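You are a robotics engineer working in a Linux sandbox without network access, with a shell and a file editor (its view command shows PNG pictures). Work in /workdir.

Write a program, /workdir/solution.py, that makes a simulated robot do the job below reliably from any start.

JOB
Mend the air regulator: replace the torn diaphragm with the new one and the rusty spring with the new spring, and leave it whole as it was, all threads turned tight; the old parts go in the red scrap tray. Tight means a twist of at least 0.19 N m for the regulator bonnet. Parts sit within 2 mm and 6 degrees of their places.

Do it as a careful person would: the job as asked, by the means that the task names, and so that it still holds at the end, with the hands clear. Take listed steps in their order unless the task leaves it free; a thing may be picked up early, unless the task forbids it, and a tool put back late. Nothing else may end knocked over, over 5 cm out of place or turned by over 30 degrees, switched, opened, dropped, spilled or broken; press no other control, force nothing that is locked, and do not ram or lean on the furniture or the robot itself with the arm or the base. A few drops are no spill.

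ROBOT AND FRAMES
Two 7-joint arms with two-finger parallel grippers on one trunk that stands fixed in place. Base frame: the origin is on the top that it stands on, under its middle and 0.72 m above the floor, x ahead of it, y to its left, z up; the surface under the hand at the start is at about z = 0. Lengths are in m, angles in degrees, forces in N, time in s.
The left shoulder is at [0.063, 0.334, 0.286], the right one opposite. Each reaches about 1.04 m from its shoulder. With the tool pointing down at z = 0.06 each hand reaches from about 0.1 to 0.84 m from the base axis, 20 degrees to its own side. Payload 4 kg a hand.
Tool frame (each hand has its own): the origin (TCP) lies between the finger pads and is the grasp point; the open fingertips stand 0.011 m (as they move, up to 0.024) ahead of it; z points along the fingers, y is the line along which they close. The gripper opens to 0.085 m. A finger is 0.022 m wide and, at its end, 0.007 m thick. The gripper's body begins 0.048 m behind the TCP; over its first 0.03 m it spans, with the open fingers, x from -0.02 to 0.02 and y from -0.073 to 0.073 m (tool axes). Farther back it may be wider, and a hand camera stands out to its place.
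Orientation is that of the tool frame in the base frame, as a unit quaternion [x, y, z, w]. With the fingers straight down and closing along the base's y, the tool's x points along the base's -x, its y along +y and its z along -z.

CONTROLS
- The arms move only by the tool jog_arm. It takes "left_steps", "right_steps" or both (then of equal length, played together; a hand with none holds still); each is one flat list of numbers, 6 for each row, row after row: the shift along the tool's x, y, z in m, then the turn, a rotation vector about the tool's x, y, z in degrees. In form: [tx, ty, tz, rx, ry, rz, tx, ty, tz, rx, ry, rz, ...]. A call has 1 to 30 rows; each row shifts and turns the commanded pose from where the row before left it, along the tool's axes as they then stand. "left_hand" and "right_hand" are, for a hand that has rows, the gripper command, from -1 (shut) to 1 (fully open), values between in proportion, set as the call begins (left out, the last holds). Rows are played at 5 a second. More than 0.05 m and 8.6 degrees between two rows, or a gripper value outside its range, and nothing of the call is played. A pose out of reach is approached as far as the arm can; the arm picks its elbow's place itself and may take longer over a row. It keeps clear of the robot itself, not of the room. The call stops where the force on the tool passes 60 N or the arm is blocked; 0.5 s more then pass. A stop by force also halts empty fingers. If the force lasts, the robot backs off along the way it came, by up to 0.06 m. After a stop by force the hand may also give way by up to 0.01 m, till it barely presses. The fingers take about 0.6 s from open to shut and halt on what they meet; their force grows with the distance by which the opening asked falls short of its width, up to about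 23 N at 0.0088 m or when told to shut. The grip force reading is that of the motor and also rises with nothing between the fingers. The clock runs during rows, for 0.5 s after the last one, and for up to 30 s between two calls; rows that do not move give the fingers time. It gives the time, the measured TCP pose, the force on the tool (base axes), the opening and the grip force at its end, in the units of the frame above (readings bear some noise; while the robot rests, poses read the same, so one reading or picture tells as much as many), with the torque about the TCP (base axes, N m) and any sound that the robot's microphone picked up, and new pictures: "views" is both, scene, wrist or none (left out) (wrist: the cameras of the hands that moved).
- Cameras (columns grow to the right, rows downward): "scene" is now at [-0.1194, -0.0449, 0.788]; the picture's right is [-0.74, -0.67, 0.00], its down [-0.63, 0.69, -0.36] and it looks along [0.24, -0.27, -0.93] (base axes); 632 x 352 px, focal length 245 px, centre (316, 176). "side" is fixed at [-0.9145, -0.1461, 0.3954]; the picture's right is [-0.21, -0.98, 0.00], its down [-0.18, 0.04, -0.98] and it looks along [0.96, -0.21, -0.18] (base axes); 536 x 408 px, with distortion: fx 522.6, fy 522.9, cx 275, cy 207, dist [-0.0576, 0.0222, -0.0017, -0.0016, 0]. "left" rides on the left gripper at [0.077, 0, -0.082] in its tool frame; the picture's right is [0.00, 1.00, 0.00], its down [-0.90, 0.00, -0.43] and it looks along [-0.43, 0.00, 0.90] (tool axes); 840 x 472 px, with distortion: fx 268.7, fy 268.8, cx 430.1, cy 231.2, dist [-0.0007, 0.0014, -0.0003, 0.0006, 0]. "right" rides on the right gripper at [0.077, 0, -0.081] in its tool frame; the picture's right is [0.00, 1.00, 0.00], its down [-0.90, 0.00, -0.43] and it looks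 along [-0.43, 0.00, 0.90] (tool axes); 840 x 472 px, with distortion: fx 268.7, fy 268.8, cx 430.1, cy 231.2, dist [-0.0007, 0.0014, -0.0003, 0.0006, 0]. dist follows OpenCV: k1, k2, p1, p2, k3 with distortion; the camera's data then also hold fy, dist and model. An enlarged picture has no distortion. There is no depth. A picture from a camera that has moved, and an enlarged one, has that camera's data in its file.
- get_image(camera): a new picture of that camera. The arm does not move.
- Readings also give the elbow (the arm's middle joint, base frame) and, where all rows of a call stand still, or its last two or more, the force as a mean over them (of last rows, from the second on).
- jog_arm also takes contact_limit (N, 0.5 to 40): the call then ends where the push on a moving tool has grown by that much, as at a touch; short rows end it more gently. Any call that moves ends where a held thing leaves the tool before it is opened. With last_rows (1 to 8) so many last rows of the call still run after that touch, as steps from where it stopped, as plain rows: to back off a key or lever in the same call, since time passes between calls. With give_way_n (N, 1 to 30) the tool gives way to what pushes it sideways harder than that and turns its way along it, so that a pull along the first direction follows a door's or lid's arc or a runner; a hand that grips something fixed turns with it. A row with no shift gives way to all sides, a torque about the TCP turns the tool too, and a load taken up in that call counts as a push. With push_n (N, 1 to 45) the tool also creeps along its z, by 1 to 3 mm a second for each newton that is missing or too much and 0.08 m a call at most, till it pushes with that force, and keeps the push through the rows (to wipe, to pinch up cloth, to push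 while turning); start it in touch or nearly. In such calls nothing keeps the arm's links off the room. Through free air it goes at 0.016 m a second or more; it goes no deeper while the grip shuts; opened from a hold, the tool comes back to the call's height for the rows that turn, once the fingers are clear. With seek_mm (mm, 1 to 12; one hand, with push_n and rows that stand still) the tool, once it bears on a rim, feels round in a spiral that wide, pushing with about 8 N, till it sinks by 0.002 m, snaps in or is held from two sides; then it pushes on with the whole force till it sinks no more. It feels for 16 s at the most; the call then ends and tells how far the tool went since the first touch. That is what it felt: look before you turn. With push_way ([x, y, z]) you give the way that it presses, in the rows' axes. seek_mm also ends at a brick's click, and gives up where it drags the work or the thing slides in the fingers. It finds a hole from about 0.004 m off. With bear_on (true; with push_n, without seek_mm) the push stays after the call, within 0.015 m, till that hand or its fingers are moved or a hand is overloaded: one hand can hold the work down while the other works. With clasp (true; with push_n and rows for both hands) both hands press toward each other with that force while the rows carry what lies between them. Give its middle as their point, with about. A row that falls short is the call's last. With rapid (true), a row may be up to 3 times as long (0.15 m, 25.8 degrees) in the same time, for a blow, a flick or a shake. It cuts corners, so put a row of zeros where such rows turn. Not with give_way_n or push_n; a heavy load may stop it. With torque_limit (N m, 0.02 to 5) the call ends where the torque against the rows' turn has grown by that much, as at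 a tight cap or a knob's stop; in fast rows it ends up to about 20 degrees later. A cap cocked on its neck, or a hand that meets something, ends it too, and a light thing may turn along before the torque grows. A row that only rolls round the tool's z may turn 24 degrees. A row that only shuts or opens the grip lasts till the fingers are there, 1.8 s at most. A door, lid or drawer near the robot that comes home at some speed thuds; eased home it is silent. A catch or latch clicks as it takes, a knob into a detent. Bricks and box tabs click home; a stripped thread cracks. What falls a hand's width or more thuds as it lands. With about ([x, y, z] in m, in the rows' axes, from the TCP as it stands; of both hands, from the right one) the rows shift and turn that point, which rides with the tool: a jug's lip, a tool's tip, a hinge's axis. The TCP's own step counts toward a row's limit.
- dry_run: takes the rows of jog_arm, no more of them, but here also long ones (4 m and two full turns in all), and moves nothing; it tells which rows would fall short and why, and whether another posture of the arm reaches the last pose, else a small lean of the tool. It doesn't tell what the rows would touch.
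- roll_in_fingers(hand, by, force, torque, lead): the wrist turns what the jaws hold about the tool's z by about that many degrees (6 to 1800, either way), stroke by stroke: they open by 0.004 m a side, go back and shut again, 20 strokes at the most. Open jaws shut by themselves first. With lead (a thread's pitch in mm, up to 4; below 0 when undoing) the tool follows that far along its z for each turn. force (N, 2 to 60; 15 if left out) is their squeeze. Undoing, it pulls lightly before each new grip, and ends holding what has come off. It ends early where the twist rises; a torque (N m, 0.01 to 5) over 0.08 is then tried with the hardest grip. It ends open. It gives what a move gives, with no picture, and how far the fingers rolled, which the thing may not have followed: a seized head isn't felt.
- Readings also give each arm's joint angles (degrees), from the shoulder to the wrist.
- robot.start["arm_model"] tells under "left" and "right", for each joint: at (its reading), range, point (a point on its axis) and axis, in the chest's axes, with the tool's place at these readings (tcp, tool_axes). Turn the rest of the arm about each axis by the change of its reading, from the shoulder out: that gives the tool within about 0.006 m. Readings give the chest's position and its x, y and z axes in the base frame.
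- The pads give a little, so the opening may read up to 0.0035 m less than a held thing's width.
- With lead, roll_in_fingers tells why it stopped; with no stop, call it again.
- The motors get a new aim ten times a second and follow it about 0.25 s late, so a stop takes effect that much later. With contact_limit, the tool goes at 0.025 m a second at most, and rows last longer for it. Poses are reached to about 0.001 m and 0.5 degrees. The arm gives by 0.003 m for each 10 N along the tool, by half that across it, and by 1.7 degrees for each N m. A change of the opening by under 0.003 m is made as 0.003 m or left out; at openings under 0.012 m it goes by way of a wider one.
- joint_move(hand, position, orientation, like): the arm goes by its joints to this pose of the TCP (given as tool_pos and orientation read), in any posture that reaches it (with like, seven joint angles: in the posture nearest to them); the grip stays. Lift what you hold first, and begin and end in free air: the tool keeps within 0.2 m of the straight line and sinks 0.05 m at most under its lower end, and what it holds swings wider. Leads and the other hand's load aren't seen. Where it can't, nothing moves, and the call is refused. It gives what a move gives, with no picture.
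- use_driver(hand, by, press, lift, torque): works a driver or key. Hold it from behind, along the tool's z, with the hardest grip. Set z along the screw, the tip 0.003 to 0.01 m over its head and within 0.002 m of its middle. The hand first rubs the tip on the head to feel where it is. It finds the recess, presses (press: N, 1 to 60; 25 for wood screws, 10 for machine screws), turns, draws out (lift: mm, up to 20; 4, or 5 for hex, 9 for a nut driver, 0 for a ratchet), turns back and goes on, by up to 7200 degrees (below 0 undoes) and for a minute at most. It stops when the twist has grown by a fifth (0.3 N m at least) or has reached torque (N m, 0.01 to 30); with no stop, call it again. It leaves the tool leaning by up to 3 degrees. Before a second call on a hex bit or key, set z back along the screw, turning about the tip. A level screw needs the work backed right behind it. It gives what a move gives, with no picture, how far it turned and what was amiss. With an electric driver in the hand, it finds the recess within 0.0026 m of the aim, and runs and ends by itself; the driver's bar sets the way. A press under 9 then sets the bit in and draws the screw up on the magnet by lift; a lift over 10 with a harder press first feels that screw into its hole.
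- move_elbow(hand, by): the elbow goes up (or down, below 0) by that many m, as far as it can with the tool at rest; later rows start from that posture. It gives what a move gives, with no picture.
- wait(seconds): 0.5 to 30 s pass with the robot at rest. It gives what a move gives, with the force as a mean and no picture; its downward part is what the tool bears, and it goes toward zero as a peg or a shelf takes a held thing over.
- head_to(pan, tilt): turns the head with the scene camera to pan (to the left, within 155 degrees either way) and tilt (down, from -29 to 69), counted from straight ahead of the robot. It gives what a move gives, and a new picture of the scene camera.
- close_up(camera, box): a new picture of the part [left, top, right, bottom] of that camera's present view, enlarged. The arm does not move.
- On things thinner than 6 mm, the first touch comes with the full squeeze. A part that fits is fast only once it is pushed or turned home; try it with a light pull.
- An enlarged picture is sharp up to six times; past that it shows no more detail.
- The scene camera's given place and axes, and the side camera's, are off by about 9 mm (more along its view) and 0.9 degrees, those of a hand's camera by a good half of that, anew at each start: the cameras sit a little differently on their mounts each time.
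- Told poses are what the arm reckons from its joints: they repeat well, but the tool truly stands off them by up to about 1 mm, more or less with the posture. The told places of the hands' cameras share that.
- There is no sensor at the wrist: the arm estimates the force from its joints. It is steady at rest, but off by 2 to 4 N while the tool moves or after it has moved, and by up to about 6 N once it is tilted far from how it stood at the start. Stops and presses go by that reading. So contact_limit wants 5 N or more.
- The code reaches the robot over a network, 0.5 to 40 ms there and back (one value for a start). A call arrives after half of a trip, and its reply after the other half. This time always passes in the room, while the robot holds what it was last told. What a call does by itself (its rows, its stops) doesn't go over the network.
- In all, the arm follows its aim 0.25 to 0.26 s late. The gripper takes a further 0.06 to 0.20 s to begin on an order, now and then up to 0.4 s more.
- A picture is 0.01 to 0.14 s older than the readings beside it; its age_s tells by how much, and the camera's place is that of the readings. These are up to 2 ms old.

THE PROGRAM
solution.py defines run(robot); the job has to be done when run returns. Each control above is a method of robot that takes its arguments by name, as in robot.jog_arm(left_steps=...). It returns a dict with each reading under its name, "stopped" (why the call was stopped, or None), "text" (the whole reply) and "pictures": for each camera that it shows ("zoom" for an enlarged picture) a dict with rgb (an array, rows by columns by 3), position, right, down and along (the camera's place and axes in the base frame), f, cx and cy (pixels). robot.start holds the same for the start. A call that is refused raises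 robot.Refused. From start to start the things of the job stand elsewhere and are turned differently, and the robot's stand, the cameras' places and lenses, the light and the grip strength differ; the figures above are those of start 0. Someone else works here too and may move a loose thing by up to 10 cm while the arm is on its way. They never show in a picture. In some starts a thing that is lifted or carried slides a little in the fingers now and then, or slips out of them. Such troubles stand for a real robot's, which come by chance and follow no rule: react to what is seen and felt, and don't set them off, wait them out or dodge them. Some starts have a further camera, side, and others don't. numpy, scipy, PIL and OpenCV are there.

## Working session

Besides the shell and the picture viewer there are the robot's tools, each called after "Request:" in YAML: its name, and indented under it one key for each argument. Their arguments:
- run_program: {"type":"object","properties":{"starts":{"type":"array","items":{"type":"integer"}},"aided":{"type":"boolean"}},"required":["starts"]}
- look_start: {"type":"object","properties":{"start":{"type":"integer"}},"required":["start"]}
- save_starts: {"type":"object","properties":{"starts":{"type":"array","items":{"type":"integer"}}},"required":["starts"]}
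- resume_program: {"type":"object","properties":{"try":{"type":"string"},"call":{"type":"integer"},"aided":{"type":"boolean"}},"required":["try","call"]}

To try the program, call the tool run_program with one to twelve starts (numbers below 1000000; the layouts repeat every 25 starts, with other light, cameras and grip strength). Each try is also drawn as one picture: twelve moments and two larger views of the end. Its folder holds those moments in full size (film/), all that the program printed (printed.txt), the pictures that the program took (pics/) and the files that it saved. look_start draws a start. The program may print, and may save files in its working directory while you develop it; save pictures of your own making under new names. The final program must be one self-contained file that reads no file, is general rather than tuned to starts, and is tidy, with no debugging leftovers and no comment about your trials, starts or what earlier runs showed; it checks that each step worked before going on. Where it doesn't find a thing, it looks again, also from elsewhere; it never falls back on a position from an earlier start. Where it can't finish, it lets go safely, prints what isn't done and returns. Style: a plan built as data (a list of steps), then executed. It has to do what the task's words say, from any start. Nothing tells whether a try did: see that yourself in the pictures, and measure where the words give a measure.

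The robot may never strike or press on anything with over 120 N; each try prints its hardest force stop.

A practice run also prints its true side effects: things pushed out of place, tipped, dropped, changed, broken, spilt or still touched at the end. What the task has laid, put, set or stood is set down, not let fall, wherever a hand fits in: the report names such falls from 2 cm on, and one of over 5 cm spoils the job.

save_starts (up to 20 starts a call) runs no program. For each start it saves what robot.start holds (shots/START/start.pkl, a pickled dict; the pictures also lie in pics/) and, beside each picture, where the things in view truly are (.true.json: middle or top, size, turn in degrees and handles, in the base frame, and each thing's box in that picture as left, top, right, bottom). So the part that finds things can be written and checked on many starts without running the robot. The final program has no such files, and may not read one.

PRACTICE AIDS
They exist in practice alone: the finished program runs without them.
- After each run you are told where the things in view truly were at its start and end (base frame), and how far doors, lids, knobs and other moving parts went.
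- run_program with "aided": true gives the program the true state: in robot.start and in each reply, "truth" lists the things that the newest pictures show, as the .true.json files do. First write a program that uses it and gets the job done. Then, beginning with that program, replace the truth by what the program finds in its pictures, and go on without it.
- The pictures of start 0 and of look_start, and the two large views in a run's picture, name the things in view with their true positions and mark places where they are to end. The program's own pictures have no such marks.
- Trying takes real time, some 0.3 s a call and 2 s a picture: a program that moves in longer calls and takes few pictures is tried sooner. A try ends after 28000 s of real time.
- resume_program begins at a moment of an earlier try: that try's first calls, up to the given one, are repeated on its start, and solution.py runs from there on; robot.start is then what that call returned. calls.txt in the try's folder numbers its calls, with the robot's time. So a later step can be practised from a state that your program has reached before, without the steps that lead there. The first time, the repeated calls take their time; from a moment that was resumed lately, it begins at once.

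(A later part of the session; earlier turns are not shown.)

```bash
cd /workdir && cat src/50_arm.py
```

```text
# --------------------------------------------------------------------------- the arms

class Arm:
    """One arm with its hand and camera. `aim` is the commanded pose, `pose` the measured one."""

    def __init__(self, robot, hand):
        self.robot, self.hand = robot, hand
        self.chain = Chain(robot.start, hand)
        self.held, self.grasp, self.shut = None, None, False
        self.note(robot.start)
        self.home, self.aim = self.q, self.pose
        self.lens = robot.start["pictures"][hand]
        self.camera = self.pose.inverse().then(told_pose(self.lens))

    def note(self, reply):
        """Takes in the readings of a reply; tells why the call was stopped, if it was."""
        position, orientation, angles, self.width = (reply[f"{self.hand}_{name}"] for name in (
            "tool_pos", "orientation", "joint angles", "width"))
        self.pose, self.q = Pose(np.array(position), Rotation.from_quat(orientation).as_matrix()), np.array(angles)
        if self.held and ("held thing" in str(reply["stopped"]) or not self.holds(self.held)):
            self.aim = self.pose
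            raise Slip(f"the {self.held.name} slipped in the fingers")
        return reply["stopped"]

    def in_tool(self):
        """The balls of the hand and of what it holds."""
        balls = hand_balls(self.width)
        if self.held:
            foot = self.grasp.inner(circle(self.held.shape.radius - 0.003, 0.006, 10))
            balls = np.vstack([balls, np.column_stack([foot, np.full(10, 0.008)])])
        return balls

    def balls(self, q):
        return self.chain.balls(q, self.in_tool())

    def follow(self, path, count, **limits):
        """Plays a path, a function from 0..1 to poses, in so many rows; tells whether something stopped the tool."""
        rows = []
        for goal in zip(*path(np.linspace(0, 1, count + 1)[1:])):
            way = self.aim.inverse().then(Pose(*goal))
            row = np.r_[way.pos.round(4), Rotation.from_matrix(way.rot).as_rotvec(degrees=True).round(2)]
            self.aim = self.aim.changed(np.r_[row[:3], np.radians(row[3:])])
            rows += row.tolist()
        stopped = self.note(self.robot.jog_arm(**{f"{self.hand}_steps": rows}, **limits))
        if stopped and "contact_limit" not in limits:
            self.aim = self.pose
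        elif stopped:
            poses = path(np.linspace(0, 1, 500))
            self.aim = poses.at((norm(poses.pos - self.pose.pos) + 0.03 * norm(poses.rot - self.pose.rot).sum(1)).argmin())
        if norm(self.aim.pos - self.pose.pos) > 0.008:
            self.aim = self.pose
            raise Trouble(f"the {self.hand} arm did not follow")
        return bool(stopped)

    def glide(self, goal, step=0.01, **limits):
        start = self.aim
        shift, rotvec = goal.pos - start.pos, Rotation.from_matrix(start.rot.T @ goal.rot).as_rotvec()
        count = int(np.clip(np.ceil(max(norm(shift) / step, norm(rotvec) / 0.1)), 1, 30))
        return self.follow(lambda t: Pose(start.pos + shift * t[:, None], start.rot @ turn(rotvec * t[:, None])), count, **limits)

    def twist(self, axis, degrees, rise=0.0, step=8.0, **limits):
        """Turns the tool about an upright axis, anticlockwise as seen from above."""
        start = Pose(self.aim.pos - axis, self.aim.rot)
        return self.follow(lambda t: Pose(axis + UP * rise * t[:, None], about_z(degrees * t)).then(start),
                           int(np.clip(np.ceil(abs(degrees) / step), 1, 30)), **limits)

    def swing(self, q, goal=None):
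        """By the joints to a posture, or to the pose that this posture stands for; in halves if the whole is refused."""
        aim = goal or self.chain.pose(q)
        try:
            stopped = self.note(self.robot.joint_move(hand=self.hand, position=aim.pos.tolist(), like=q.tolist(),
                                                      orientation=Rotation.from_matrix(aim.rot).as_quat().tolist()))
        except self.robot.Refused:
            if abs(q - self.q).max() < 10:
                raise
            self.swing((self.q + q) / 2)
            return self.swing(q, goal)
        self.aim = self.pose if stopped else aim
        if stopped:
            raise Trouble(f"the {self.hand} arm was stopped on its way")

    def open_to(self, width):
        self.held, self.shut = None, width == 0
        self.note(self.robot.jog_arm(**{f"{self.hand}_steps": [0] * 6, f"{self.hand}_hand": 2 * width / FULL_OPENING - 1}))

    def settle(self):
        self.note(self.robot.wait(seconds=0.5))

    def load(self):
        """The pose of the part that the hand holds."""
        return self.pose.then(self.grasp.inverse())

    def holds(self, part):
        return abs(self.width - part.shape.width) < 0.003

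    def hides(self, eye, points):
        return behind_solid(self.pose.inner(eye), self.pose.inner(points), lambda p: finger_distance(p, self.width) < 0)

    def view(self, pose):
        return View(self.lens, pose.then(self.camera))

    def glance(self):
        return Picture(self.robot.get_image(camera=self.hand)["pictures"][self.hand], self.pose.then(self.camera))

    def close_up(self, points):
        box = self.view(self.pose).box_around(points)
        return Picture(self.robot.close_up(camera=self.hand, box=box)["pictures"]["zoom"], self.pose.then(self.camera))

    def calibrate(self):
        """Learns from the look of its own fingers how the camera truly sits on the hand."""
        self.open_to(0.05)
        self.settle()
        edges, spread = finger_edges(self.width), spread_of([0.005, 0.005, 0.007], (0.35, 0.35), 0.35)
        picture = self.close_up(self.pose.outer(grid((-0.02, 0.025), (-0.05, 0.05), (-0.03, 0.035))))
        change, support = fit_edges(picture, edges, self.pose, spread, 30000)
        self.camera = Pose(np.zeros(3)).changed(change).inverse().then(self.camera)
        return support


class Station(NamedTuple):
    """A way for an arm to reach a part. The spot is turned to the hand's side, the posture hovers over it,
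    and down there the hand is free to turn by the sweep."""
    mark: float
    arm: Arm
    spot: Pose
    grasp: Pose
    posture: np.ndarray
    sweep: float


class Room:
    """Where everything has been seen to stand, and which moves that leaves free."""

    def __init__(self, arms):
        self.arms, self.places = arms, {}
        self.bench = self.walls = None
        balls = np.vstack([arm.balls(arm.q) for arm in arms])
        self.known_free = balls[:, :3] + circle(balls[:, 3] + 0.04, 0, 8)

    def bound(self, bench):
        """The arms are kept over the bench and within the space that they took up at the start."""
        self.bench = ConvexHull(bench[:, :2])
        self.walls = ConvexHull(np.vstack([bench, *self.known_free])[:, :2])

    def robot_balls(self):
        return np.vstack([MAST] + [arm.balls(arm.q) for arm in self.arms])

    def distance(self, points, ignore=()):
        """How far points lie outside the room left for the things."""
        return np.min([points[..., 2] * 0 + 1] + [thing.distance(pose.inner(points)) - thing.margin
                                                  for thing, pose in self.places.items() if thing not in ignore], axis=0)

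    def spare(self, arm, q, in_tool, ignore=()):
        """For each posture and moving ball, its distance from anything it must not touch; the other arm is at home."""
        balls = arm.chain.balls(q, in_tool)
        link = np.r_[arm.chain.link, np.full(len(in_tool), 7)]
        centres, radii = balls[:, link > 1, :3], balls[0, link > 1, 3]
        robot = np.vstack([MAST] + [other.balls(other.home) for other in self.arms if other is not arm])
        to_robot = (cdist(centres.reshape(-1, 3), robot[:, :3]) - robot[:, 3]).min(1).reshape(centres.shape[:2])
        own = balls[:, None, link < 3]
        to_own = np.where(link[link > 1, None] > link[link < 3] + 2, norm(centres[:, :, None] - own[..., :3]) - own[..., 3], 1)
        return np.min([np.minimum(to_robot, to_own.min(2)) - 0.01, centres[..., 2], depth_inside(self.walls, centres),
                       self.distance(centres, ignore)], axis=0) - radii

    def station(self, arm, shape, spots, grasp, ignore, turning=False, costs=(0.0,)):
        """The best way to bring a grasp down on one of the spots; it is free if its mark is above zero."""
        which, yaws, sweeps = grid(np.arange(len(spots)), np.arange(0, 360, 10), (STROKE, -STROKE) if turning else [0]).T
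        spots = Pose(*map(np.array, zip(*spots))).at(which).spun(yaws)
        postures, reached = arm.chain.posture(spots.then(grasp).raised(shape.hover))
        marks = np.where(reached, np.minimum(arm.chain.spare_angle(postures) / 15, 1), -9)
        in_tool, q = hand_balls(shape.width + APPROACH_GAP), postures.copy()
        for height, turned in [(shape.hover, 0), (shape.hover / 2, 0), (0, 0)] + [(0, i / 8) for i in range(1, 9) if turning]:
            free = np.flatnonzero(marks > 0)
            if len(free):
                goal = spots.at(free).spun(turned * sweeps[free]).then(grasp).raised(height)
                for _ in range(3):
                    q[free], error = arm.chain.step(q[free], goal)
                spare = self.spare(arm, q[free], in_tool, ignore)
                spare[:, -FINGER_BALLS:] *= 5
                marks[free] = np.min([marks[free], spare.min(1) / 0.02, arm.chain.spare_angle(q[free]) / 15, 2 - error / 1e-3], axis=0)
        marks = np.where(marks > 0, marks * np.exp(-np.take(costs, which) - abs(postures - arm.q).max(1) / 1000), marks)
        best = marks.argmax()
        return Station(marks[best], arm, spots.at(best), grasp, postures[best], sweeps[best])

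    def lookouts(self, arm, middle, count):
        """Free postures with the hand well above the bench around a point."""
        x, y, z, yaw, tilt = np.random.default_rng(0).uniform((-0.25, -0.3, 0.16, 0, -35), (0.3, 0.3, 0.45, 360, 35), (count, 5)).T
        q, reached = arm.chain.posture(Pose(vec(x + middle[0], y + middle[1], z), tool_frame(yaw, tilt)))
        q = q[reached & (arm.chain.spare_angle(q) > 0)]
        return q[self.spare(arm, q, arm.in_tool()).min(1) > 0.025]

    def lookout(self, points, weights, ignore):
        """The arm and posture whose camera sees most of the points, and how well it sees each."""
        options = []
        for arm in self.arms:
            other = np.vstack([MAST] + [other.balls(other.home) for other in self.arms if other is not arm])
            postures = np.vstack([arm.q, self.lookouts(arm, np.average(points, 0, weights), 300)])
            for q, pose, balls in zip(postures, zip(*arm.chain.pose(postures)), arm.balls(postures)):
                view = arm.view(Pose(*pose))
                eye = view.camera.pos
                quality = (view.shows(points, 30) * np.clip((unit(eye - points)[:, 2] - 0.55) / 0.3, 0, 1)
                           * np.clip((0.6 - norm(eye - points)) / 0.2, 0, 1))
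                if quality @ weights > 0.3 * max([mark for mark, *_ in options], default=0):
                    seen = np.flatnonzero(quality)
                    quality[seen] *= ~(behind_balls(eye, points[seen], np.vstack([other, balls]))
                                       | behind_solid(eye, points[seen], lambda p: self.distance(p[:, ::3], ignore) < 0, 0.004))
                    options.append((quality @ weights * (1 if (q == arm.q).all() else 0.9 - abs(q - arm.q).max() / 2000), arm, q, quality))
        return max(options, key=lambda option: option[0])[1:]

    def choose_homes(self):
        """Gives each arm a posture to wait in, far from where the other one has to reach."""
        for arm, other in (self.arms, self.arms[::-1]):
            goals = np.array([at_height(pose.pos, 0) for thing, pose in self.places.items() if thing is not LEAFLET])
            work = np.vstack([*np.linspace(goals, goals + 0.45 * UP, 6), *np.linspace(goals + 0.45 * UP, other.chain.shoulder, 6)])
            postures = np.vstack([arm.home, self.lookouts(arm, arm.chain.shoulder + vec(0.25, 0), 1500)])
            centres = arm.balls(postures)[:, np.count_nonzero(arm.chain.link < 2):, :3]
            gaps = cdist(centres.reshape(-1, 3), work).min(1).reshape(len(postures), -1)
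            crowding = np.exp(-gaps / 0.08).sum(1) + np.exp(-self.spare(arm, postures, arm.in_tool()).min(1) / 0.04) * 5
            arm.home = postures[(crowding + abs(postures - arm.q).max(1) / 300).argmin()]

    def toll(self, arm, start, end, least):
        """What a swing costs beyond its time: much if it is barred, a little where it passes close to things."""
        q = np.linspace(start, end, int(abs(end - start)[:6].max() + abs(end - start)[6] / 4) + 2)
        if self.spare(arm, q[::8], arm.in_tool()).min() < least:
            return BARRED
        spare, tool = self.spare(arm, q, arm.in_tool()).min(1), arm.chain.pose(q).pos
        strays = norm(tool - np.linspace(tool[0], tool[-1], len(q))).max() > 0.15 or tool[:, 2].min() < tool[[0, -1], 2].min() - 0.035
        return BARRED if strays or spare.min() < least else 30 * np.maximum(0.025 - spare, 0).sum()

    def route(self, arm, goal):
        """The postures through which the arm swings to a goal, quickly and with room to spare."""
        ends = lifted = np.array([arm.q, goal])
        poses = arm.chain.pose(ends)
        near = [*(ends + np.random.default_rng(0).normal(size=(40, 1, 7)) * [8, 8, 5, 10, 15, 15, 25])]
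        for height in np.arange(0.04, 0.21, 0.04):
            for _ in range(3):
                lifted, _ = arm.chain.step(lifted, poses.raised(height))
            near.append(lifted)
        near = np.vstack(near)
        near = near[(arm.chain.spare_angle(near) > -3) & (self.spare(arm, near, arm.in_tool()).min(1) > 0.005)]
        nodes = np.vstack([ends, near, self.lookouts(arm, poses.pos.mean(0), 500)])
        least = min(self.spare(arm, ends, arm.in_tool()).min() - 0.001, 0.002)
        costs, checked, best = cdist(nodes, nodes, "chebyshev") / SWING_SPEED + 1.5, {}, (BARRED, None)
        for count in range(2000):
            lengths, before = dijkstra(costs, indices=0, return_predecessors=True)
            if lengths[1] >= best[0] * (1 - count / 400 * (best[0] < BARRED)):
                break
            path = [1]
            while path[0]:
                path.insert(0, before[path[0]])
            legs = list(zip(path, path[1:]))
            for leg in set(legs) - checked.keys():
                checked[leg] = self.toll(arm, *nodes[[*leg]], least)
                costs[leg] += checked[leg]
            best = min(best, (sum(costs[leg] for leg in legs), nodes[path[1:]]), key=lambda route: route[0])
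        if best[0] >= BARRED:
            raise Trouble(f"the {arm.hand} arm has no free way")
        return best[1]

    def travel(self, arm, posture, pose=None):
        """Sends the other arm home and this one to a posture."""
        for mover, goal, goal_pose in [(other, other.home, None) for other in self.arms if other is not arm] + [(arm, posture, pose)]:
            if abs(mover.q - goal).max() > 2 or goal_pose:
                *between, last = self.route(mover, goal)
                for q in between:
                    mover.swing(q)
                mover.swing(last, goal_pose)
```

```bash
cd /workdir && cat src/60_job.py; cat dev/logger.py; cat dev/brief.sh
```

```text
# --------------------------------------------------------------------------- the job

TILTS = {0: 1.0, 10: 0.95, 20: 0.85, 30: 0.7, 40: 0.5, -10: 0.7, -20: 0.5, -30: 0.35}
SURE = 0.22
GUARD = 10


class Mechanic:
    """The steps of the job. Each checks its result, raises Trouble if that is wrong, and can then be begun again."""

    def __init__(self, robot):
        self.robot = robot
        self.arms = [Arm(robot, "left"), Arm(robot, "right")]
        self.room = Room(self.arms)
        self.places = self.room.places
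        self.bare = None
        self.threaded = THREAD_TURN

    # ---- looking

    def calibrate_cameras(self):
        for arm in self.arms:
            if arm.calibrate() < 0.4:
                raise Trouble(f"the {arm.hand} camera does not show its fingers clearly")

    def map_bench(self):
        for pan in (0, -40, 40):
            data = self.robot.head_to(pan=pan, tilt=69)["pictures"]["scene"]
            picture = Picture(data, told_pose(data))
            unseen = picture.covered_by(self.room.robot_balls(), 0.003)
            self.bare = picture.ground[bare_bench(picture, unseen)]
            unseen |= ~picture.area_of(self.bare)
            for fixture, find in ((TRAY, find_tray), (REGULATOR, find_board), (LEAFLET, find_leaflet)):
                pose = find(picture, unseen)
                if pose:
                    self.places[fixture] = pose
                    unseen |= self.area_of(picture, fixture, 0.01)
            if REGULATOR in self.places:
                return self.room.bound(self.bare)
        raise Trouble("the regulator is not to be seen")

    def area_of(self, picture, thing, slack):
        if isinstance(thing, Part):
            return picture.area_of(self.places[thing].outer(thing.shape.bounds(slack)))
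        rim = thing.outline(slack)
        area = picture.area_of(self.places[thing].outer(np.vstack([rim, at_height(rim, 0)])))
        if thing is REGULATOR:
            area |= picture.area_of(self.places[thing].outer(np.vstack([rectangle(0.14, 0.08, z, slack) for z in (0, 0.06)])))
        return area

    def unseen_in(self, picture, but):
        """The pixels that show the robot, the things already known, or no part of the bench."""
        unseen = picture.covered_by(self.room.robot_balls(), 0) | (depth_inside(self.room.bench, picture.ground) < -0.02)
        for thing in self.places.keys() - but:
            unseen |= self.area_of(picture, thing, thing.margin)
        return unseen

    def search(self, thing, points, weights, recognise):
        """Looks from ever new places at the points where a thing may be, until it is recognised."""
        for _ in range(6):
            arm, posture, quality = self.room.lookout(points, weights, {thing})
            self.room.travel(arm, posture)
            if recognise(arm, arm.glance()):
                return
            weights = weights * (1 - 0.9 * quality)
        raise Trouble(f"the {thing.name} is not to be seen")

    def bench_spots(self, near, reach):
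        spots = near + grid(*[np.arange(-reach, reach, 0.02)] * 2, [0])
        return spots[(norm(spots - near) < reach) & (depth_inside(self.room.bench, spots) > 0)]

    def locate_regulator(self):
        """Measures the board and the bonnet, and corrects what the head camera saw by the difference."""
        rough = self.places[REGULATOR]

        def recognise(arm, picture):
            board = find_board(picture, picture.covered_by(self.room.robot_balls(), 0) | (norm(picture.ground - rough.pos) > 0.16))
            bonnet = board and self.measure(arm, BONNET, board.raised(BONNET.shape.seat), spread_of([0.003, 0.006, 0.0005]))
            if not bonnet:
                return False
            shift = board.pos - rough.pos
            self.places.update({thing: Pose(pose.pos + shift, pose.rot) for thing, pose in self.places.items()})
            self.places[REGULATOR] = board.spun(180 * (board.inner(bonnet.pos)[1] > 0))
            self.bare = self.bare + shift
            self.room.bound(self.bare)
            for part in (NECK, TORN_DIAPHRAGM, RUSTY_SPRING, BUTTON, BONNET):
                self.places[part] = Pose(at_height(bonnet.pos, part.shape.seat))
            return True

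        points = rough.outer(np.vstack([REGULATOR.outline(0.02), rectangle(0.06, 0.06, 0.1)]))
        self.search(REGULATOR, points, np.ones(len(points)), recognise)

    def locate_tray(self):
        def recognise(arm, picture):
            unseen = picture.covered_by(self.room.robot_balls(), 0)
            tray = find_tray(picture, unseen)
            if tray:
                self.places[TRAY] = tray
            return tray and sample((~unseen).astype(np.float32), picture.project(tray.outer(TRAY.outline(0)))).mean() > 0.8

        if TRAY in self.places:
            points = self.places[TRAY].outer(TRAY.outline(0.02))
        else:
            points = self.bench_spots(self.places[REGULATOR].pos, 0.5)
        self.search(TRAY, points, np.ones(len(points)), recognise)

    def locate(self, part):
        """Finds a part that stands on the bench."""
        known = part in self.places
        near = at_height(self.places[part if known else REGULATOR].pos, 0)

        def recognise(arm, picture):
            spots = blobs(picture, self.unseen_in(picture, {part}), part.shape.height / 2)
            for spot in sorted(spots[norm(spots - near) < 0.45], key=lambda spot: norm(spot - near))[:6]:
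                pose = self.measure(arm, part, Pose(at_height(spot, 0)), spread_of([0.004, 0.004, 0.0003]))
                if pose:
                    self.places[part] = pose
                    return True
            return False

        points = self.bench_spots(near, 0.35)
        points = points[self.room.distance(points + 0.005 * UP, {part}) > 0.01] + 0.01 * UP
        self.search(part, points, np.exp(-(norm(points - near) / (0.1 if known else 0.2)) ** 2), recognise)

    def measure(self, arm, part, guess, spread):
        """The pose of a part near a guess, as the hand's camera sees it, or None."""
        picture = arm.close_up(guess.outer(part.shape.bounds(0.003 + 2 * spread[:3].max())))
        eye, others = picture.camera.pos, self.places | ({arm.held: arm.load()} if arm.held else {})

        def hidden(points):
            return np.any([arm.hides(eye, points)] + [
                behind_solid(pose.inner(eye), pose.inner(points), other.shape.encloses) for other, pose in others.items()
                if isinstance(other, Part) and other is not part and norm(pose.pos - guess.pos) < 0.1], axis=0)

        pose, support = measure(picture, part.shape, guess, spread, hidden)
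        return pose if support > SURE else None

    # ---- handling

    def stack(self, place):
        """The parts that stand on top of each other at a place."""
        return {thing for thing, pose in self.places.items() if isinstance(thing, Part) and norm((pose.pos - place.pos)[:2]) < 0.008}

    def seat(self, part):
        return Pose(at_height(self.places[NECK].pos, part.shape.seat))

    def free_spots(self, part):
        """Places on the bare bench near the regulator, well away from everything, and how unwelcome each is."""
        middle = at_height(self.places[NECK].pos, 0)
        spots = self.bench_spots(middle, 0.4)
        seen = cdist(spots, self.bare[::5]).min(1) < 0.015
        robot = self.room.robot_balls()
        room = np.min([self.room.distance(spots + 0.01 * UP, {part}), (cdist(spots, robot[:, :3]) - robot[:, 3]).min(1),
                       depth_inside(self.room.bench, spots)], axis=0) - part.shape.radius
        costs = norm(spots - middle) / 0.5 + np.maximum(0.07 - room, 0) / 0.03
        best = [i for i in np.argsort(costs) if seen[i] and room[i] > 0.015][:240:5]
        return [Pose(spot) for spot in spots[best]], (costs[best] - costs[best[0]]) / 2

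    def tray_spots(self, part):
        spots = self.places[TRAY].outer(grid((-0.02, 0, 0.02), (-0.04, -0.02, 0, 0.02, 0.04), [TRAY_FLOOR]))
        room = self.room.distance(spots + 0.005 * UP, {part}) - part.shape.radius
        return [Pose(spot) for spot in spots[room > 0.008]], np.maximum(0.025 - room[room > 0.008], 0) / 0.03

    def approach(self, station, shape):
        self.room.travel(station.arm, station.posture, station.spot.then(station.grasp).raised(shape.hover))
        station.arm.settle()

    def choose(self, part, onward=None, turning=False):
        """The station at which to take a part, such that the same grasp serves for where it goes next."""
        place, best, best_mark = self.places[part], None, 0
        options = [(self.room.station(arm, part.shape, [place], part.shape.grasp(tilt), self.stack(place), turning), liking)
                   for arm in self.arms for tilt, liking in TILTS.items()]
        for station, liking in sorted(options, key=lambda option: -option[0].mark * option[1]):
            if station.mark * liking > best_mark:
                mark = min(station.mark, onward(station.arm, station.grasp).mark if onward else 1) * liking
                if mark > best_mark:
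                    best, best_mark = station._replace(mark=mark), mark
        if not best:
            raise Trouble(f"no hand can get at the {part.name}")
        return best

    def take(self, part, station):
        """Comes down on a part and shuts the fingers on it."""
        arm, shape = station.arm, part.shape
        arm.open_to(shape.width + APPROACH_GAP)
        self.approach(station, shape)
        place = self.measure(arm, part, station.spot, spread_of([0.002, 0.002, 0.0005]))
        if not place:
            self.locate(part)
            raise Trouble(f"the {part.name} is not where it was")
        self.places[part] = place
        goal = place.then(station.grasp)
        arm.glide(goal.raised(shape.hover * 0.8))
        if arm.glide(goal, step=0.005, contact_limit=GUARD):
            raise Trouble(f"the fingers met something over the {part.name}")
        arm.open_to(0)
        if not arm.holds(part):
            raise Trouble(f"the fingers missed the {part.name}")
        offset = arm.pose.inner(place.pos + UP * shape.pinch)[1] * arm.pose.rot[:, 1]
        arm.grasp = Pose(place.pos - offset, place.rot).inverse().then(arm.pose)
        return arm

    def lift(self, arm, part):
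        """Raises a gripped part; tells whether it came free."""
        start, arm.held = arm.aim, part
        if arm.glide(start.raised(0.012), step=0.002, contact_limit=7):
            arm.held = None
            arm.glide(start)
            return False
        del self.places[part]
        arm.glide(start.raised(part.shape.hover), step=0.005)
        return True

    def fetch(self, part, onward):
        """The arm that holds the part, lifted; it takes the part first if need be."""
        arm = next((arm for arm in self.arms if arm.held is part), None)
        if not arm:
            arm = self.take(part, self.choose(part, onward))
            if not self.lift(arm, part):
                raise Trouble(f"the {part.name} sticks")
        return arm

    def measure_load(self, arm):
        """Learns how the part now sits in the fingers."""
        for doubt in (1, 2.5):
            pose = self.measure(arm, arm.held, arm.load(), spread_of([0.002 * doubt, 0.0005, 0.002 * doubt], (0.5, 4 * doubt)))
            if pose:
                arm.grasp = pose.inverse().then(arm.pose)
                return

    def bring(self, part, onward):
        """Carries a part over its goal."""
        arm = self.fetch(part, onward)
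        station = onward(arm, arm.grasp)
        if station.mark <= 0:
            raise Trouble(f"the hand cannot bring the {part.name} to its place")
        self.approach(station, part.shape)
        self.measure_load(arm)
        return station

    def lower(self, arm, spot, entry):
        """Feels the held part down onto a spot; gives the height that it stays above it."""
        goal = spot.then(arm.grasp)
        arm.glide(goal.raised(arm.held.shape.hover * 0.8))
        if not arm.glide(goal.raised(entry + 0.006), step=0.005, contact_limit=GUARD):
            goal = Pose(goal.pos + at_height(goal.pos - arm.pose.pos, 0) / 2, goal.rot)
            arm.glide(goal.raised(entry + 0.003))
            arm.glide(goal.raised(-0.004), step=0.001, contact_limit=5)
        return arm.pose.pos[2] - goal.pos[2]

    def release(self, arm, part):
        self.places[part] = arm.load()
        arm.open_to(part.shape.width + APPROACH_GAP)
        arm.glide(arm.aim.raised(part.shape.hover))
        arm.settle()

    def put_down(self, part, spots, costs):
        _, arm, spot, *_ = self.bring(part, lambda arm, grasp: self.room.station(arm, part.shape, spots, grasp, {part}, costs=costs))
        if self.lower(arm, spot, 0) > 0.004:
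            raise Trouble(f"something is in the way under the {part.name}")
        self.release(arm, part)
        self.places[part] = self.measure(arm, part, spot, spread_of([0.002, 0.002, 0.0005]))
        if not self.places[part]:
            self.places[part] = spot
            self.locate(part)

    def lay_aside(self, part):
        self.put_down(part, *self.free_spots(part))

    def scrap(self, part):
        self.put_down(part, *self.tray_spots(part))

    def set_on(self, part, base, turning=False):
        """Brings a part down on its base in the regulator, aiming a little aside wherever it has caught on a rim."""
        ignore, aside = self.stack(self.places[NECK]) | {part}, np.zeros(3)
        for _ in range(4):
            station = self.bring(part, lambda arm, grasp: self.room.station(arm, part.shape, [self.seat(part)], grasp, ignore, turning))
            arm = station.arm
            self.places[base] = self.measure(arm, base, self.places[base], spread_of([0.0015, 0.0015, 0.0007])) or self.places[base]
            spot = Pose(at_height(self.places[base].pos, self.places[base].pos[2] - base.shape.seat + part.shape.seat) + aside, station.spot.rot)
            left = self.lower(arm, spot, part.shape.entry)
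            print(f"  left {left:.4f}")
            if left < (0.007 if turning else 0.002):
                return station
            arm.glide(arm.aim.raised(part.shape.hover))
            before = arm.load().rot[:, 2]
            self.measure_load(arm)
            lean = at_height(arm.load().rot[:, 2] - before, 0)
            aside += unit(lean) * min(norm(lean) / 0.05, 1) * 0.0007
        raise Trouble(f"the {part.name} does not go home")

    def check_seat(self, arm, part):
        """Raises Trouble unless the part is seen to sit in its place in the regulator."""
        pose = self.measure(arm, part, self.places[part], spread_of([0.001, 0.001, 0.0012], (1.5, 1.5)))
        if not pose:
            raise Trouble(f"the {part.name} is not seen in its place")
        neck = part is not BONNET and self.measure(arm, NECK, self.places[NECK], spread_of([0.001, 0.001, 0.0007])) or self.places[NECK]
        off = pose.pos - neck.pos - UP * (part.shape.seat - NECK.shape.seat)
        print("  off", off * 1000)
        if abs(off).max() > 0.0025 or norm(pose.rot[:2, 2]) > np.radians(5):
            self.places[part] = pose
            raise Trouble(f"the {part.name} sits askew")
        self.places[part] = Pose(pose.pos)

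    def fit(self, part, base):
        arm = self.set_on(part, base).arm
        self.release(arm, part)
        self.check_seat(arm, part)

    # ---- the thread

    def angle(self, station):
        return wrap(yaw_of(station.arm.aim) - yaw_of(station.spot.then(station.grasp)))

    def turn_to(self, station, angle, lead=0.0, **limits):
        """Turns the hand about the bonnet to an angle within the station's sweep, rising by the lead for a full turn."""
        arm, degrees = station.arm, angle - self.angle(station)
        if abs(degrees) > 1:
            arm.twist(arm.aim.then(arm.grasp.inverse()).pos, degrees, degrees / 360 * lead, **limits)

    def grip_at(self, station, angle):
        station.arm.open_to(BONNET.shape.width + APPROACH_GAP)
        self.turn_to(station, angle)
        station.arm.open_to(0)
        if not station.arm.holds(BONNET):
            raise Trouble("the fingers missed the bonnet")

    def stroke(self, station, sense, **limits):
        """Turns the bonnet along its thread from a new grip, outward for a sense of 1, inward for -1; tells how far."""
        start, end = sorted((0, station.sweep))[::sense]
        self.grip_at(station, start)
        self.turn_to(station, end, THREAD_PITCH, **limits)
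        turned = abs(self.angle(station) - start)
        self.threaded -= sense * turned
        return turned

    def unscrew(self):
        station = self.choose(BONNET, turning=True)
        arm = self.take(BONNET, station)
        for _ in range(24):
            if self.threaded < -STROKE:
                self.grip_at(station, 0)
                if self.lift(arm, BONNET):
                    return
            self.stroke(station, 1)
        raise Trouble("the bonnet does not come off")

    def screw_on(self):
        """The torque reading is rough, so the thread's end has to stop several strokes running before it is believed."""
        if self.threaded > 0:
            self.unscrew()
        station = self.set_on(BONNET, NECK, turning=True)
        arm, stops = station.arm, 0
        self.places[BONNET], self.threaded = arm.load(), 0
        for _ in range(24):
            turned = self.stroke(station, -1, torque_limit=0.3)
            stops = stops + 1 if turned < STROKE / 3 and self.threaded > THREAD_TURN - STROKE else 0
            if stops == 3:
                self.turn_to(station, self.angle(station) - 8, step=2)
                arm.open_to(BONNET.shape.width + APPROACH_GAP)
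                self.turn_to(station, 0)
                self.release(arm, BONNET)
                self.places[BONNET] = self.seat(BONNET)
                return self.check_seat(arm, BONNET)
        raise Trouble("the bonnet does not come tight")

    # ---- getting clear

    def make_room(self):
        self.room.choose_homes()

    def withdraw(self):
        for arm in self.arms:
            self.room.travel(arm, arm.home)

    def let_go(self, arm):
        """After a slip: sets down what the fingers have caught again, and notes where the part should have landed."""
        part, place = arm.held, arm.load()
        arm.held = None
        self.places[part] = self.seat(part) if NECK in self.stack(place) else Pose(at_height(place.pos, 0))
        if arm.width > 0.002:
            arm.glide(arm.aim.raised(self.places[part].pos[2] - place.pos[2]), step=0.003, contact_limit=5)
        arm.open_to(part.shape.width + APPROACH_GAP)

    def back_off(self, trouble):
        """After a trouble: frees each hand that has no sound hold, and lifts each that stands low."""
        for arm in self.arms:
            if arm.held and isinstance(trouble, Slip):
                self.let_go(arm)
            elif arm.shut and not arm.held:
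                arm.open_to(arm.width + APPROACH_GAP)
            for _ in range(3):
                if self.room.walls and self.room.spare(arm, arm.q[None], arm.in_tool()).min() < 0:
                    arm.glide(arm.aim.raised(0.03))


PLAN = [
    ("calibrate the hand cameras", Mechanic.calibrate_cameras),
    ("map the bench", Mechanic.map_bench),
    ("locate the regulator", Mechanic.locate_regulator),
    ("locate the scrap tray", Mechanic.locate_tray),
    ("locate the new diaphragm", Mechanic.locate, NEW_DIAPHRAGM),
    ("locate the new spring", Mechanic.locate, NEW_SPRING),
    ("choose where the idle arm waits", Mechanic.make_room),
    ("unscrew the bonnet", Mechanic.unscrew),
    ("lay the bonnet aside", Mechanic.lay_aside, BONNET),
    ("lay the spring button aside", Mechanic.lay_aside, BUTTON),
    ("scrap the rusty spring", Mechanic.scrap, RUSTY_SPRING),
    ("scrap the torn diaphragm", Mechanic.scrap, TORN_DIAPHRAGM),
    ("fit the new diaphragm", Mechanic.fit, NEW_DIAPHRAGM, NECK),
    ("fit the new spring", Mechanic.fit, NEW_SPRING, NEW_DIAPHRAGM),
    ("put the spring button back", Mechanic.fit, BUTTON, NEW_SPRING),
    ("screw the bonnet on tight", Mechanic.screw_on),
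    ("take the hands away", Mechanic.withdraw),
]
ATTEMPTS = 5


def run(robot):
    mechanic = Mechanic(robot)
    for index, (words, step, *arguments) in enumerate(PLAN):
        for _ in range(ATTEMPTS):
            try:
                step(mechanic, *arguments)
                print(f"Done: {words}.")
                break
            except (Trouble, robot.Refused) as trouble:
                print(f"Trouble while trying to {words}: {trouble}.")
                mechanic.back_off(trouble)
        else:
            print("Not done: " + "; ".join(words for words, *_ in PLAN[index:]) + ".")
            return


# ======================= development logging (never part of the final program)
import pickle, time, os
np.set_printoptions(precision=4, suppress=True, linewidth=220)
_run, _measure, _mm = run, measure, Mechanic.measure
LOG = dict(truth={}, t=0, n=0, calls=0)
def _tr(name):
    t = LOG['truth'].get(name)
    return t and f"{t.get('centre') or t.get('top')} z{t.get('foot_top_z')} yaw{t.get('yaw')} tilt{t.get('tilt')} @{t['t']:.0f}"
class Proxy:
    def __init__(s, r): s.r = r; s.start = r.start; s.Refused = r.Refused; s.see(r.start)
    def see(s, r):
        LOG['t'] = r.get('time_s', LOG['t'])
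        for t in r.get('truth', []):
            old = LOG['truth'].get(t['name']); LOG['truth'][t['name']] = dict(t, t=LOG['t'])
            if old and t['name'] in ('scrap',) and norm(np.array(old['top']) - t['top']) > .003: print('  MOVED tray', old['top'], t['top'], LOG['t'])
    def __getattr__(s, name):
        def call(**kw):
            try: r = getattr(s.r, name)(**kw)
            except s.Refused as e: print('  REFUSED', name, e, kw.get('like')); raise
            if name == 'joint_move' and abs(np.array(kw['like']) - r[kw['hand'] + '_joint angles']).max() > 10: print('  WILD', kw['like'])
            s.see(r); LOG['calls'] += 1
            if name in ('close_up', 'get_image'): LOG['raw'] = list(r['pictures'].values())[0]; return r
            if name == 'wait': return r
            h = kw.get('hand') or ('left' if 'left_steps' in kw else 'right')
            extra = [l for l in r['text'].split('\n') if not l.startswith(('left_', 'right_', 'chest', 'head', 'time_s', 'truth')) and 'joints allow' not in l and l.strip()]
            opts = {k: round(v, 3) for k, v in kw.items() if isinstance(v, (int, float))}
            st = np.reshape(kw.get(h + '_steps', [0] * 6), (-1, 6))
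            R = Rotation.from_quat(r[h + '_orientation']).as_matrix()
            print(f"  #{LOG['calls']} {r['time_s']:.1f} {name[:5]} {h[0]} n{len(st)} {opts} p={np.array(r[h+'_tool_pos'])} yaw={np.degrees(np.arctan2(R[0,1],-R[1,1])):.1f} tilt={np.degrees(np.arctan2(-R[2,0],-R[2,2])):.1f} F={r[h+'_wrist_force']} T={r[h+'_wrist_torque']} w={r[h+'_width']} g={r[h+'_gripper_force']}"
                  + (f" q={r[h+'_joint angles']}" if name == 'joint_move' else '') + (f" STOP {r['stopped'][:100]}" if r['stopped'] else ''), *[l[:200] for l in extra if not r['stopped'] or r['stopped'][:30] not in l])
            return r
        return call
def measure(picture, shape, pose, spread, hidden):
    LOG['m'] = _measure(picture, shape, pose, spread, hidden); return LOG['m']
def _logged(self, arm, part, guess, spread, *a, **k):
    t0 = time.process_time(); out = _mm(self, arm, part, guess, spread, *a, **k); pose, sup = LOG['m']
    name = 'regulator bonnet' if part is NECK else part.name; t = LOG['truth'].get(name); err = ''
    if part is NECK and 'axis' in LOG: err = (pose.pos - LOG['axis']) * 1000
    elif t:
        c = np.array(t.get('centre') or t['top']); H = dict(diap=.018, spri=.034, butt=.016, bonn=.074)[name.split()[-1][:4]]
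        if part is BONNET and 'axis' not in LOG: LOG['axis'] = at_height(c, .056)
        err = (pose.outer(UP * H / 2) - at_height(c, np.mean(t['foot_top_z']))) * 1000
    print(f"  M{LOG['n']} {part.name}{' HELD' if arm.held is part else ''} sup={sup:.2f} {'ok' if out else 'NO'} pos={pose.pos} tilt={np.degrees(np.arccos(min(pose.rot[2,2],1))):.1f} moved={((pose.pos-guess.pos)*1000).round(1)} err={np.round(err,1) if len(err) else ''} truth={_tr(name) if part is not NECK else ''} cpu={time.process_time()-t0:.1f}")
    raw = dict(LOG['raw']); raw['rgb'] = cv2.imencode('.png', raw['rgb'])[1]
    with open('measures.pkl', 'ab') as f:
        pickle.dump(dict(n=LOG['n'], t=LOG['t'], raw=raw, camera=tuple(arm.camera), places={k.name: tuple(v) for k, v in self.places.items() if v}, pose=tuple(arm.pose), width=arm.width, hand=arm.hand, held=arm.held and arm.held.name, grasp=arm.grasp and tuple(arm.grasp),
                         part=part.name, guess=tuple(guess), spread=spread, found=tuple(pose), support=sup, truth=dict(LOG['truth']), axis=LOG.get('axis')), f)
    LOG['n'] += 1
    return out
Mechanic.measure = _logged
_ch = Mechanic.choose
def _choose(self, part, *a, **k):
    s = _ch(self, part, *a, **k); print(f"  CHOOSE {part.name} {s.arm.hand} mark={s.mark:.2f} tilt={np.degrees(np.arctan2(-s.grasp.rot[2,0],-s.grasp.rot[2,2])):.0f}"); return s
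Mechanic.choose = _choose
_bo = Mechanic.back_off
def _back_off(self, trouble):
    _bo(self, trouble)
    self.robot.get_image(camera='scene'); [self.robot.get_image(camera=a.hand) for a in self.arms]
    for n in LOG['truth']:
        if LOG['truth'][n].get('tilt') is not None: print('  AFTER', n, _tr(n))
Mechanic.back_off = _back_off
def run(robot):
    try: _run(Proxy(robot))
    finally:
        for n in LOG['truth']: print('END', n, _tr(n))
        print(' ' * 2100)
#!/bin/bash
# brief.sh RUN : troubles, odd measures and stops
for d in runs/$1_start*; do echo "=== $d"; grep -E "Trouble|Not done|REFUSED|WILD|AFTER.*tilt[1-9]|MOVED|  left |  off | NO |HELD.*tilt=([3-9]|[1-9][0-9])|STOP.*(torque|left the|blocked|passed|slip)|Error" $d/printed.txt | sed 's/jog_a //; s/cpu=.*//; s/truth=//' | cut -c1-${2:-200} | awk '/^  (left|off)/{printf "%s",$0; nl=1; next} {if(nl)print ""; nl=0; print} END{if(nl)print ""}'; done
```

```bash
cd /workdir && cat src/40_survey.py | head -5; cat dev/fake.py dev/t_meas.py dev/mv.py dev/t_held.py dev/common.py; cat shots/0/pics/000_scene.true.json | head -c 3000; ls runs | tail -20
```

```text
# --------------------------------------------------------------------------- finding things on the bench

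def bare_bench(picture, unseen):
    """The pixels that surely show the bench's top."""
    smooth = cv2.morphologyEx(picture.levels[..., 0], cv2.MORPH_GRADIENT, np.ones((3, 3), np.uint8)) < 0.2
# kinematic stand-in for checking the program's logic and routes without the simulator
exec(open('/workdir/dev/t_plan.py').read().split("if __name__")[0])
class Sim:
    Refused=KeyError
    def __init__(s,n):
        s.start=pickle.load(open(f'shots/{n}/start.pkl','rb')); s.r=dict(s.start,stopped=None); s.t=0; s.swings=0
    def jog_arm(s,**k):
        h='left' if 'left_steps' in k else 'right'; arm=[a for a in s.m.arms if a.hand==h][0]; rows=np.reshape(k[h+'_steps'],(-1,6))
        assert norm(rows[:,:3]).max()<=.05 and norm(rows[:,3:]).max()<=8.6 and len(rows)<=30
        p=arm.pose; q=arm.q[None]
        if 'torque_limit' in k and s.bump():
            p=p.changed(np.r_[rows[0,:3],np.radians(rows[0,3:])]); s.set(h,p,arm.chain.step(q,Pose(p.pos[None],p.rot[None]))[0][0]); return dict(s.r,stopped='torque')
        for w in rows:
            p=p.changed(np.r_[w[:3],np.radians(w[3:])])
            for _ in range(3): q,e=arm.chain.step(q,Pose(p.pos[None],p.rot[None]))
        s.t+=.5+.2*len(rows); s.set(h,p,q[0])
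        if h+'_hand' in k: s.r[h+'_width']=(k[h+'_hand']+1)/2*.085 or s.w
        return dict(s.r,stopped=None)
    def bump(s): s.k=getattr(s,'k',0)+1; return s.k>12
    def set(s,h,p,q): s.r.update({h+'_tool_pos':p.pos,h+'_orientation':Rotation.from_matrix(p.rot).as_quat(),h+'_joint angles':q})
    def joint_move(s,hand,position,orientation,like):
        s.t+=abs(np.array(like)-s.r[hand+'_joint angles']).max()/19+.7; s.swings+=1
        s.set(hand,Pose(np.array(position),Rotation.from_quat(orientation).as_matrix()),np.array(like)); return s.r
    def wait(s,seconds): return s.r
def play(n):
    sim=Sim(n); m=sim.m=Mechanic(sim); room=room_of(n); m.places.update(room.places); pic=room.pic
    m.bare=pic.ground[bare_bench(pic,pic.covered_by(room.robot_balls(),0.003))]; m.room.bound(m.bare)
    for p in (NECK,TORN_DIAPHRAGM,RUSTY_SPRING,BUTTON,BONNET): m.places[p]=room.axis.raised(p.shape.seat)
    def meas(arm,part,guess,*a,**k): sim.w=part.shape.width; return guess
    m.measure=meas; m.check_seat=lambda *a: None; ch=m.choose; marks=[]
    def choose(part,*a,**k):
        s=ch(part,*a,**k); marks.append(f"{s.arm.hand[0]}{np.degrees(np.arctan2(-s.grasp.rot[2,0],-s.grasp.rot[2,2])):.0f}:{s.mark:.2f}"); return s
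    m.choose=choose; t0=time.time()
    for words,step,*a in PLAN[6:]:
        try: step(m,*a)
        except Trouble as e: print('   TROUBLE',words,e); break
    print(n,*marks,f"sim {sim.t:.0f}s swings {sim.swings} cpu {time.time()-t0:.0f}")
if __name__=='__main__':
    for n in map(int,sys.argv[1:]) if len(sys.argv)>1 else range(25): play(n)
exec(open('/workdir/dev/mv.py').read().split("\nif __na"+"me__")[0])
HT=dict(diap=.018, spri=.034, butt=.016, bonn=.074)
def err_of(m,pose):
    if m['part']==NECK.name: return (pose.pos-m['axis'])*1000
    t=m['truth'].get(m['part'])
    if not t: return np.full(3,np.nan)
    c=np.array(t.get('centre') or t['top']); H=HT[m['part'].split()[-1][:4]]
    return (pose.outer(UP*H/2)-at_height(c,np.mean(t['foot_top_z'])))*1000
def redo(m,spread=None):
    pic=pic_of(m); return measure(pic,PARTS[m['part']].shape,Pose(*m['guess']),m['spread'] if spread is None else spread,hidden_of(m,pic))
if __name__=='__main__':
    key=sys.argv[1]
    for run in sys.argv[2:]:
        for m in ms(run):
            if key not in m['part']: continue
            t0=time.time(); pose,sup=redo(m); pic=pic_of(m)
            el=np.degrees(np.arcsin(unit(pic.camera.pos-pose.pos)[2]))
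            print(run,m['n'],m['part'],'HELD' if m['held']==m['part'] else '',f"el={el:.0f} sup {m['support']:.2f}->{sup:.2f}",'err',err_of(m,Pose(*m['found'])).round(1),'->',err_of(m,pose).round(1),f"tilt {np.degrees(np.arccos(min(1,pose.rot[2,2]))):.1f} {time.time()-t0:.1f}s")
exec(open('/workdir/dev/common.py').read())
PARTS={p.name:p for p in (NECK,TORN_DIAPHRAGM,NEW_DIAPHRAGM,RUSTY_SPRING,NEW_SPRING,BUTTON,BONNET)}
def ms(run):
    out=[]
    with open(f'runs/{run}/measures.pkl','rb') as f:
        while True:
            try: m=pickle.load(f)
            except EOFError: break
            m['run']=run; out.append(m)
    return out
def pic_of(m):
    raw=dict(m['raw']); raw['rgb']=cv2.imdecode(raw['rgb'],1)
    if 'camera' not in m:
        st=pickle.load(open(f"shots/{m['run'].split('start')[1]}/start.pkl",'rb')); h=m['hand']
        t=Pose(np.array(st[h+'_tool_pos']),Rotation.from_quat(st[h+'_orientation']).as_matrix())
        m['camera']=t.inverse().then(told_pose(st['pictures'][h])).then(Pose(*m['mount']))
    return Picture(raw,Pose(*m['pose']).then(Pose(*m['camera'])))
def hidden_of(m,pic):
    pose=Pose(*m['pose']); eye=pic.camera.pos
    def hidden(points):
        h=behind_solid(pose.inner(eye),pose.inner(points),lambda p: finger_distance(p,m['width'])<0)
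        if m['held'] not in (None,m['part']):
            held=pose.then(Pose(*m['grasp']).inverse()); h|=behind_solid(held.inner(eye),held.inner(points),PARTS[m['held']].shape.encloses)
        for name,pl in m.get('places',{}).items():
            if name in PARTS and name!=m['part']: pl=Pose(*pl); h|=behind_solid(pl.inner(eye),pl.inner(points),PARTS[name].shape.encloses)
        return h
    return hidden
def overlay(m,pose=None,shape=None,pic=None,im=None,col=(0,255,0)):
    pic=pic or pic_of(m); pose=pose or Pose(*m['found']); shape=shape or PARTS[m['part']].shape
    p,_=shape.edges(pose.inner(pic.camera.pos)); p=pose.outer(p); p=p[~hidden_of(m,pic)(p)]
    return label(draw(pic,p,r=1.2,im=im,col=col),f"{m['run']} M{m['n']} {m['part']} {m['support']:.2f}")
if __name__=='__main__':
    ims=[]
    for a in sys.argv[1:]:
        run,ns=a.split(':'); M=ms(run)
        ims+=[overlay(M[int(n)]) for n in ns.split(',')]
    show(ims,2,1.0)
exec(open('/workdir/dev/mv.py').read().split("if __name__")[0])
for d in sorted(sum([glob.glob(f'runs/{r}_start*') for r in sys.argv[1:]],[])):
    prev=None
    for m in ms(d[5:]):
        if m['held']==m['part']:
            t=m['truth'][m['part']]; sh=PARTS[m['part']].shape; c=at_height(np.array(t.get('centre') or t['top']),np.mean(t['foot_top_z']))
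            g=Pose(*m['guess']); f=Pose(*m['found']); R=about_z(yaw_of(Pose(*m['pose']))).T
            dg=R@(c-g.outer(UP*sh.height/2))*1000; df=R@(c-f.outer(UP*sh.height/2))*1000
            if prev!=m['part'] and (norm(dg)>2.5 or m['support']<.22 or norm(df)>2): print(d[5:],m['n'],m['part'],'truth-guess',dg.round(1),'truth-found',df.round(1),'tilt',t['tilt'],f"sup {m['support']:.2f} w={m['width']}")
            prev=m['part']
        elif not m['held']: prev=None
import re,glob,json,sys,pickle,time,os
os.chdir('/workdir')
for f in sorted(glob.glob('src/*.py')): exec(compile(open(f).read(),f,'exec'))
sys.path.insert(0,'dev'); from grid import load; from truth import truth_of
np.set_printoptions(precision=4, suppress=True, linewidth=200)
NOMOUNT=Pose(np.zeros(3))
def survey_data(s): return pickle.load(open(f'data/survey{s}.pkl','rb'))
def view(pic,g=0.8): return (255*(pic.rgb/255)**g).astype(np.uint8)
def draw(pic,pts,col=(0,255,0),im=None,r=1):
    im=view(pic) if im is None else im
    for u,v in np.clip(pic.project(np.reshape(pts,(-1,3))),-1e4,1e4): cv2.circle(im,(int(u*16),int(v*16)),int(r*16),col,-1,cv2.LINE_AA,4)
    return im
def label(im,t,at=(4,16)):
    cv2.putText(im,str(t),at,0,0.55,(0,0,0),3,cv2.LINE_AA); cv2.putText(im,str(t),at,0,0.55,(255,255,0),1,cv2.LINE_AA); return im
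def show(ims,cols=3,s=0.75,out='/tmp/m.png'):
    ims=[cv2.resize(i,None,fx=s,fy=s,interpolation=cv2.INTER_AREA if s<=1 else cv2.INTER_CUBIC) for i in ims]
    h=max(i.shape[0] for i in ims); w=max(i.shape[1] for i in ims)
    W=np.zeros((h*((len(ims)+cols-1)//cols),w*cols,3),np.uint8)
    for k,i in enumerate(ims): W[k//cols*h:k//cols*h+i.shape[0],k%cols*w:k%cols*w+i.shape[1]]=i
    cv2.imwrite(out,W[:,:,::-1])
{"time_s": 0.0, "things": [{"name": "new diaphragm", "centre": [0.167, -0.399, 0.009], "size": [0.044, 0.044, 0.018], "yaw": -72.0, "tilt": 0, "foot_top_z": [0.0, 0.018]}, {"name": "new spring", "centre": [0.194, -0.158, 0.017], "size": [0.022, 0.022, 0.034], "yaw": 166.0, "tilt": 0, "foot_top_z": [0.0, 0.034], "box": [261, 176, 269, 184]}, {"name": "regulator bonnet", "centre": [0.095, -0.209, 0.094], "size": [0.058, 0.058, 0.074], "yaw": -45.0, "tilt": 0, "foot_top_z": [0.057, 0.131], "box": [286, 172, 305, 192]}, {"name": "scrap", "top": [0.287, -0.499, 0.004], "size": [0.124, 0.164], "yaw": -28.0}, {"name": "regulator leaflet", "centre": [0.347, -0.06, 0.133], "size": [0.42, 0.193, 0.265], "yaw": -30.0, "tilt": 0, "foot_top_z": [0.0, 0.265], "box": [143, 77, 256, 243]}, {"name": "red scrap tray", "centre": [0.287, -0.499, 0.015], "size": [0.13, 0.17, 0.03], "yaw": -28.0, "tilt": 0, "foot_top_z": [0.0, 0.03], "box": [284, 82, 331, 124]}]}023_start45
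023_start9
024_start9
025_start9
026_start0
027_start27
028_start26
028_start27
028_start28
028_start29
028_start30
028_start31
028_start32
028_start33
028_start34
028_start35
028_start36
028_start38
029_start36
030_start35
```

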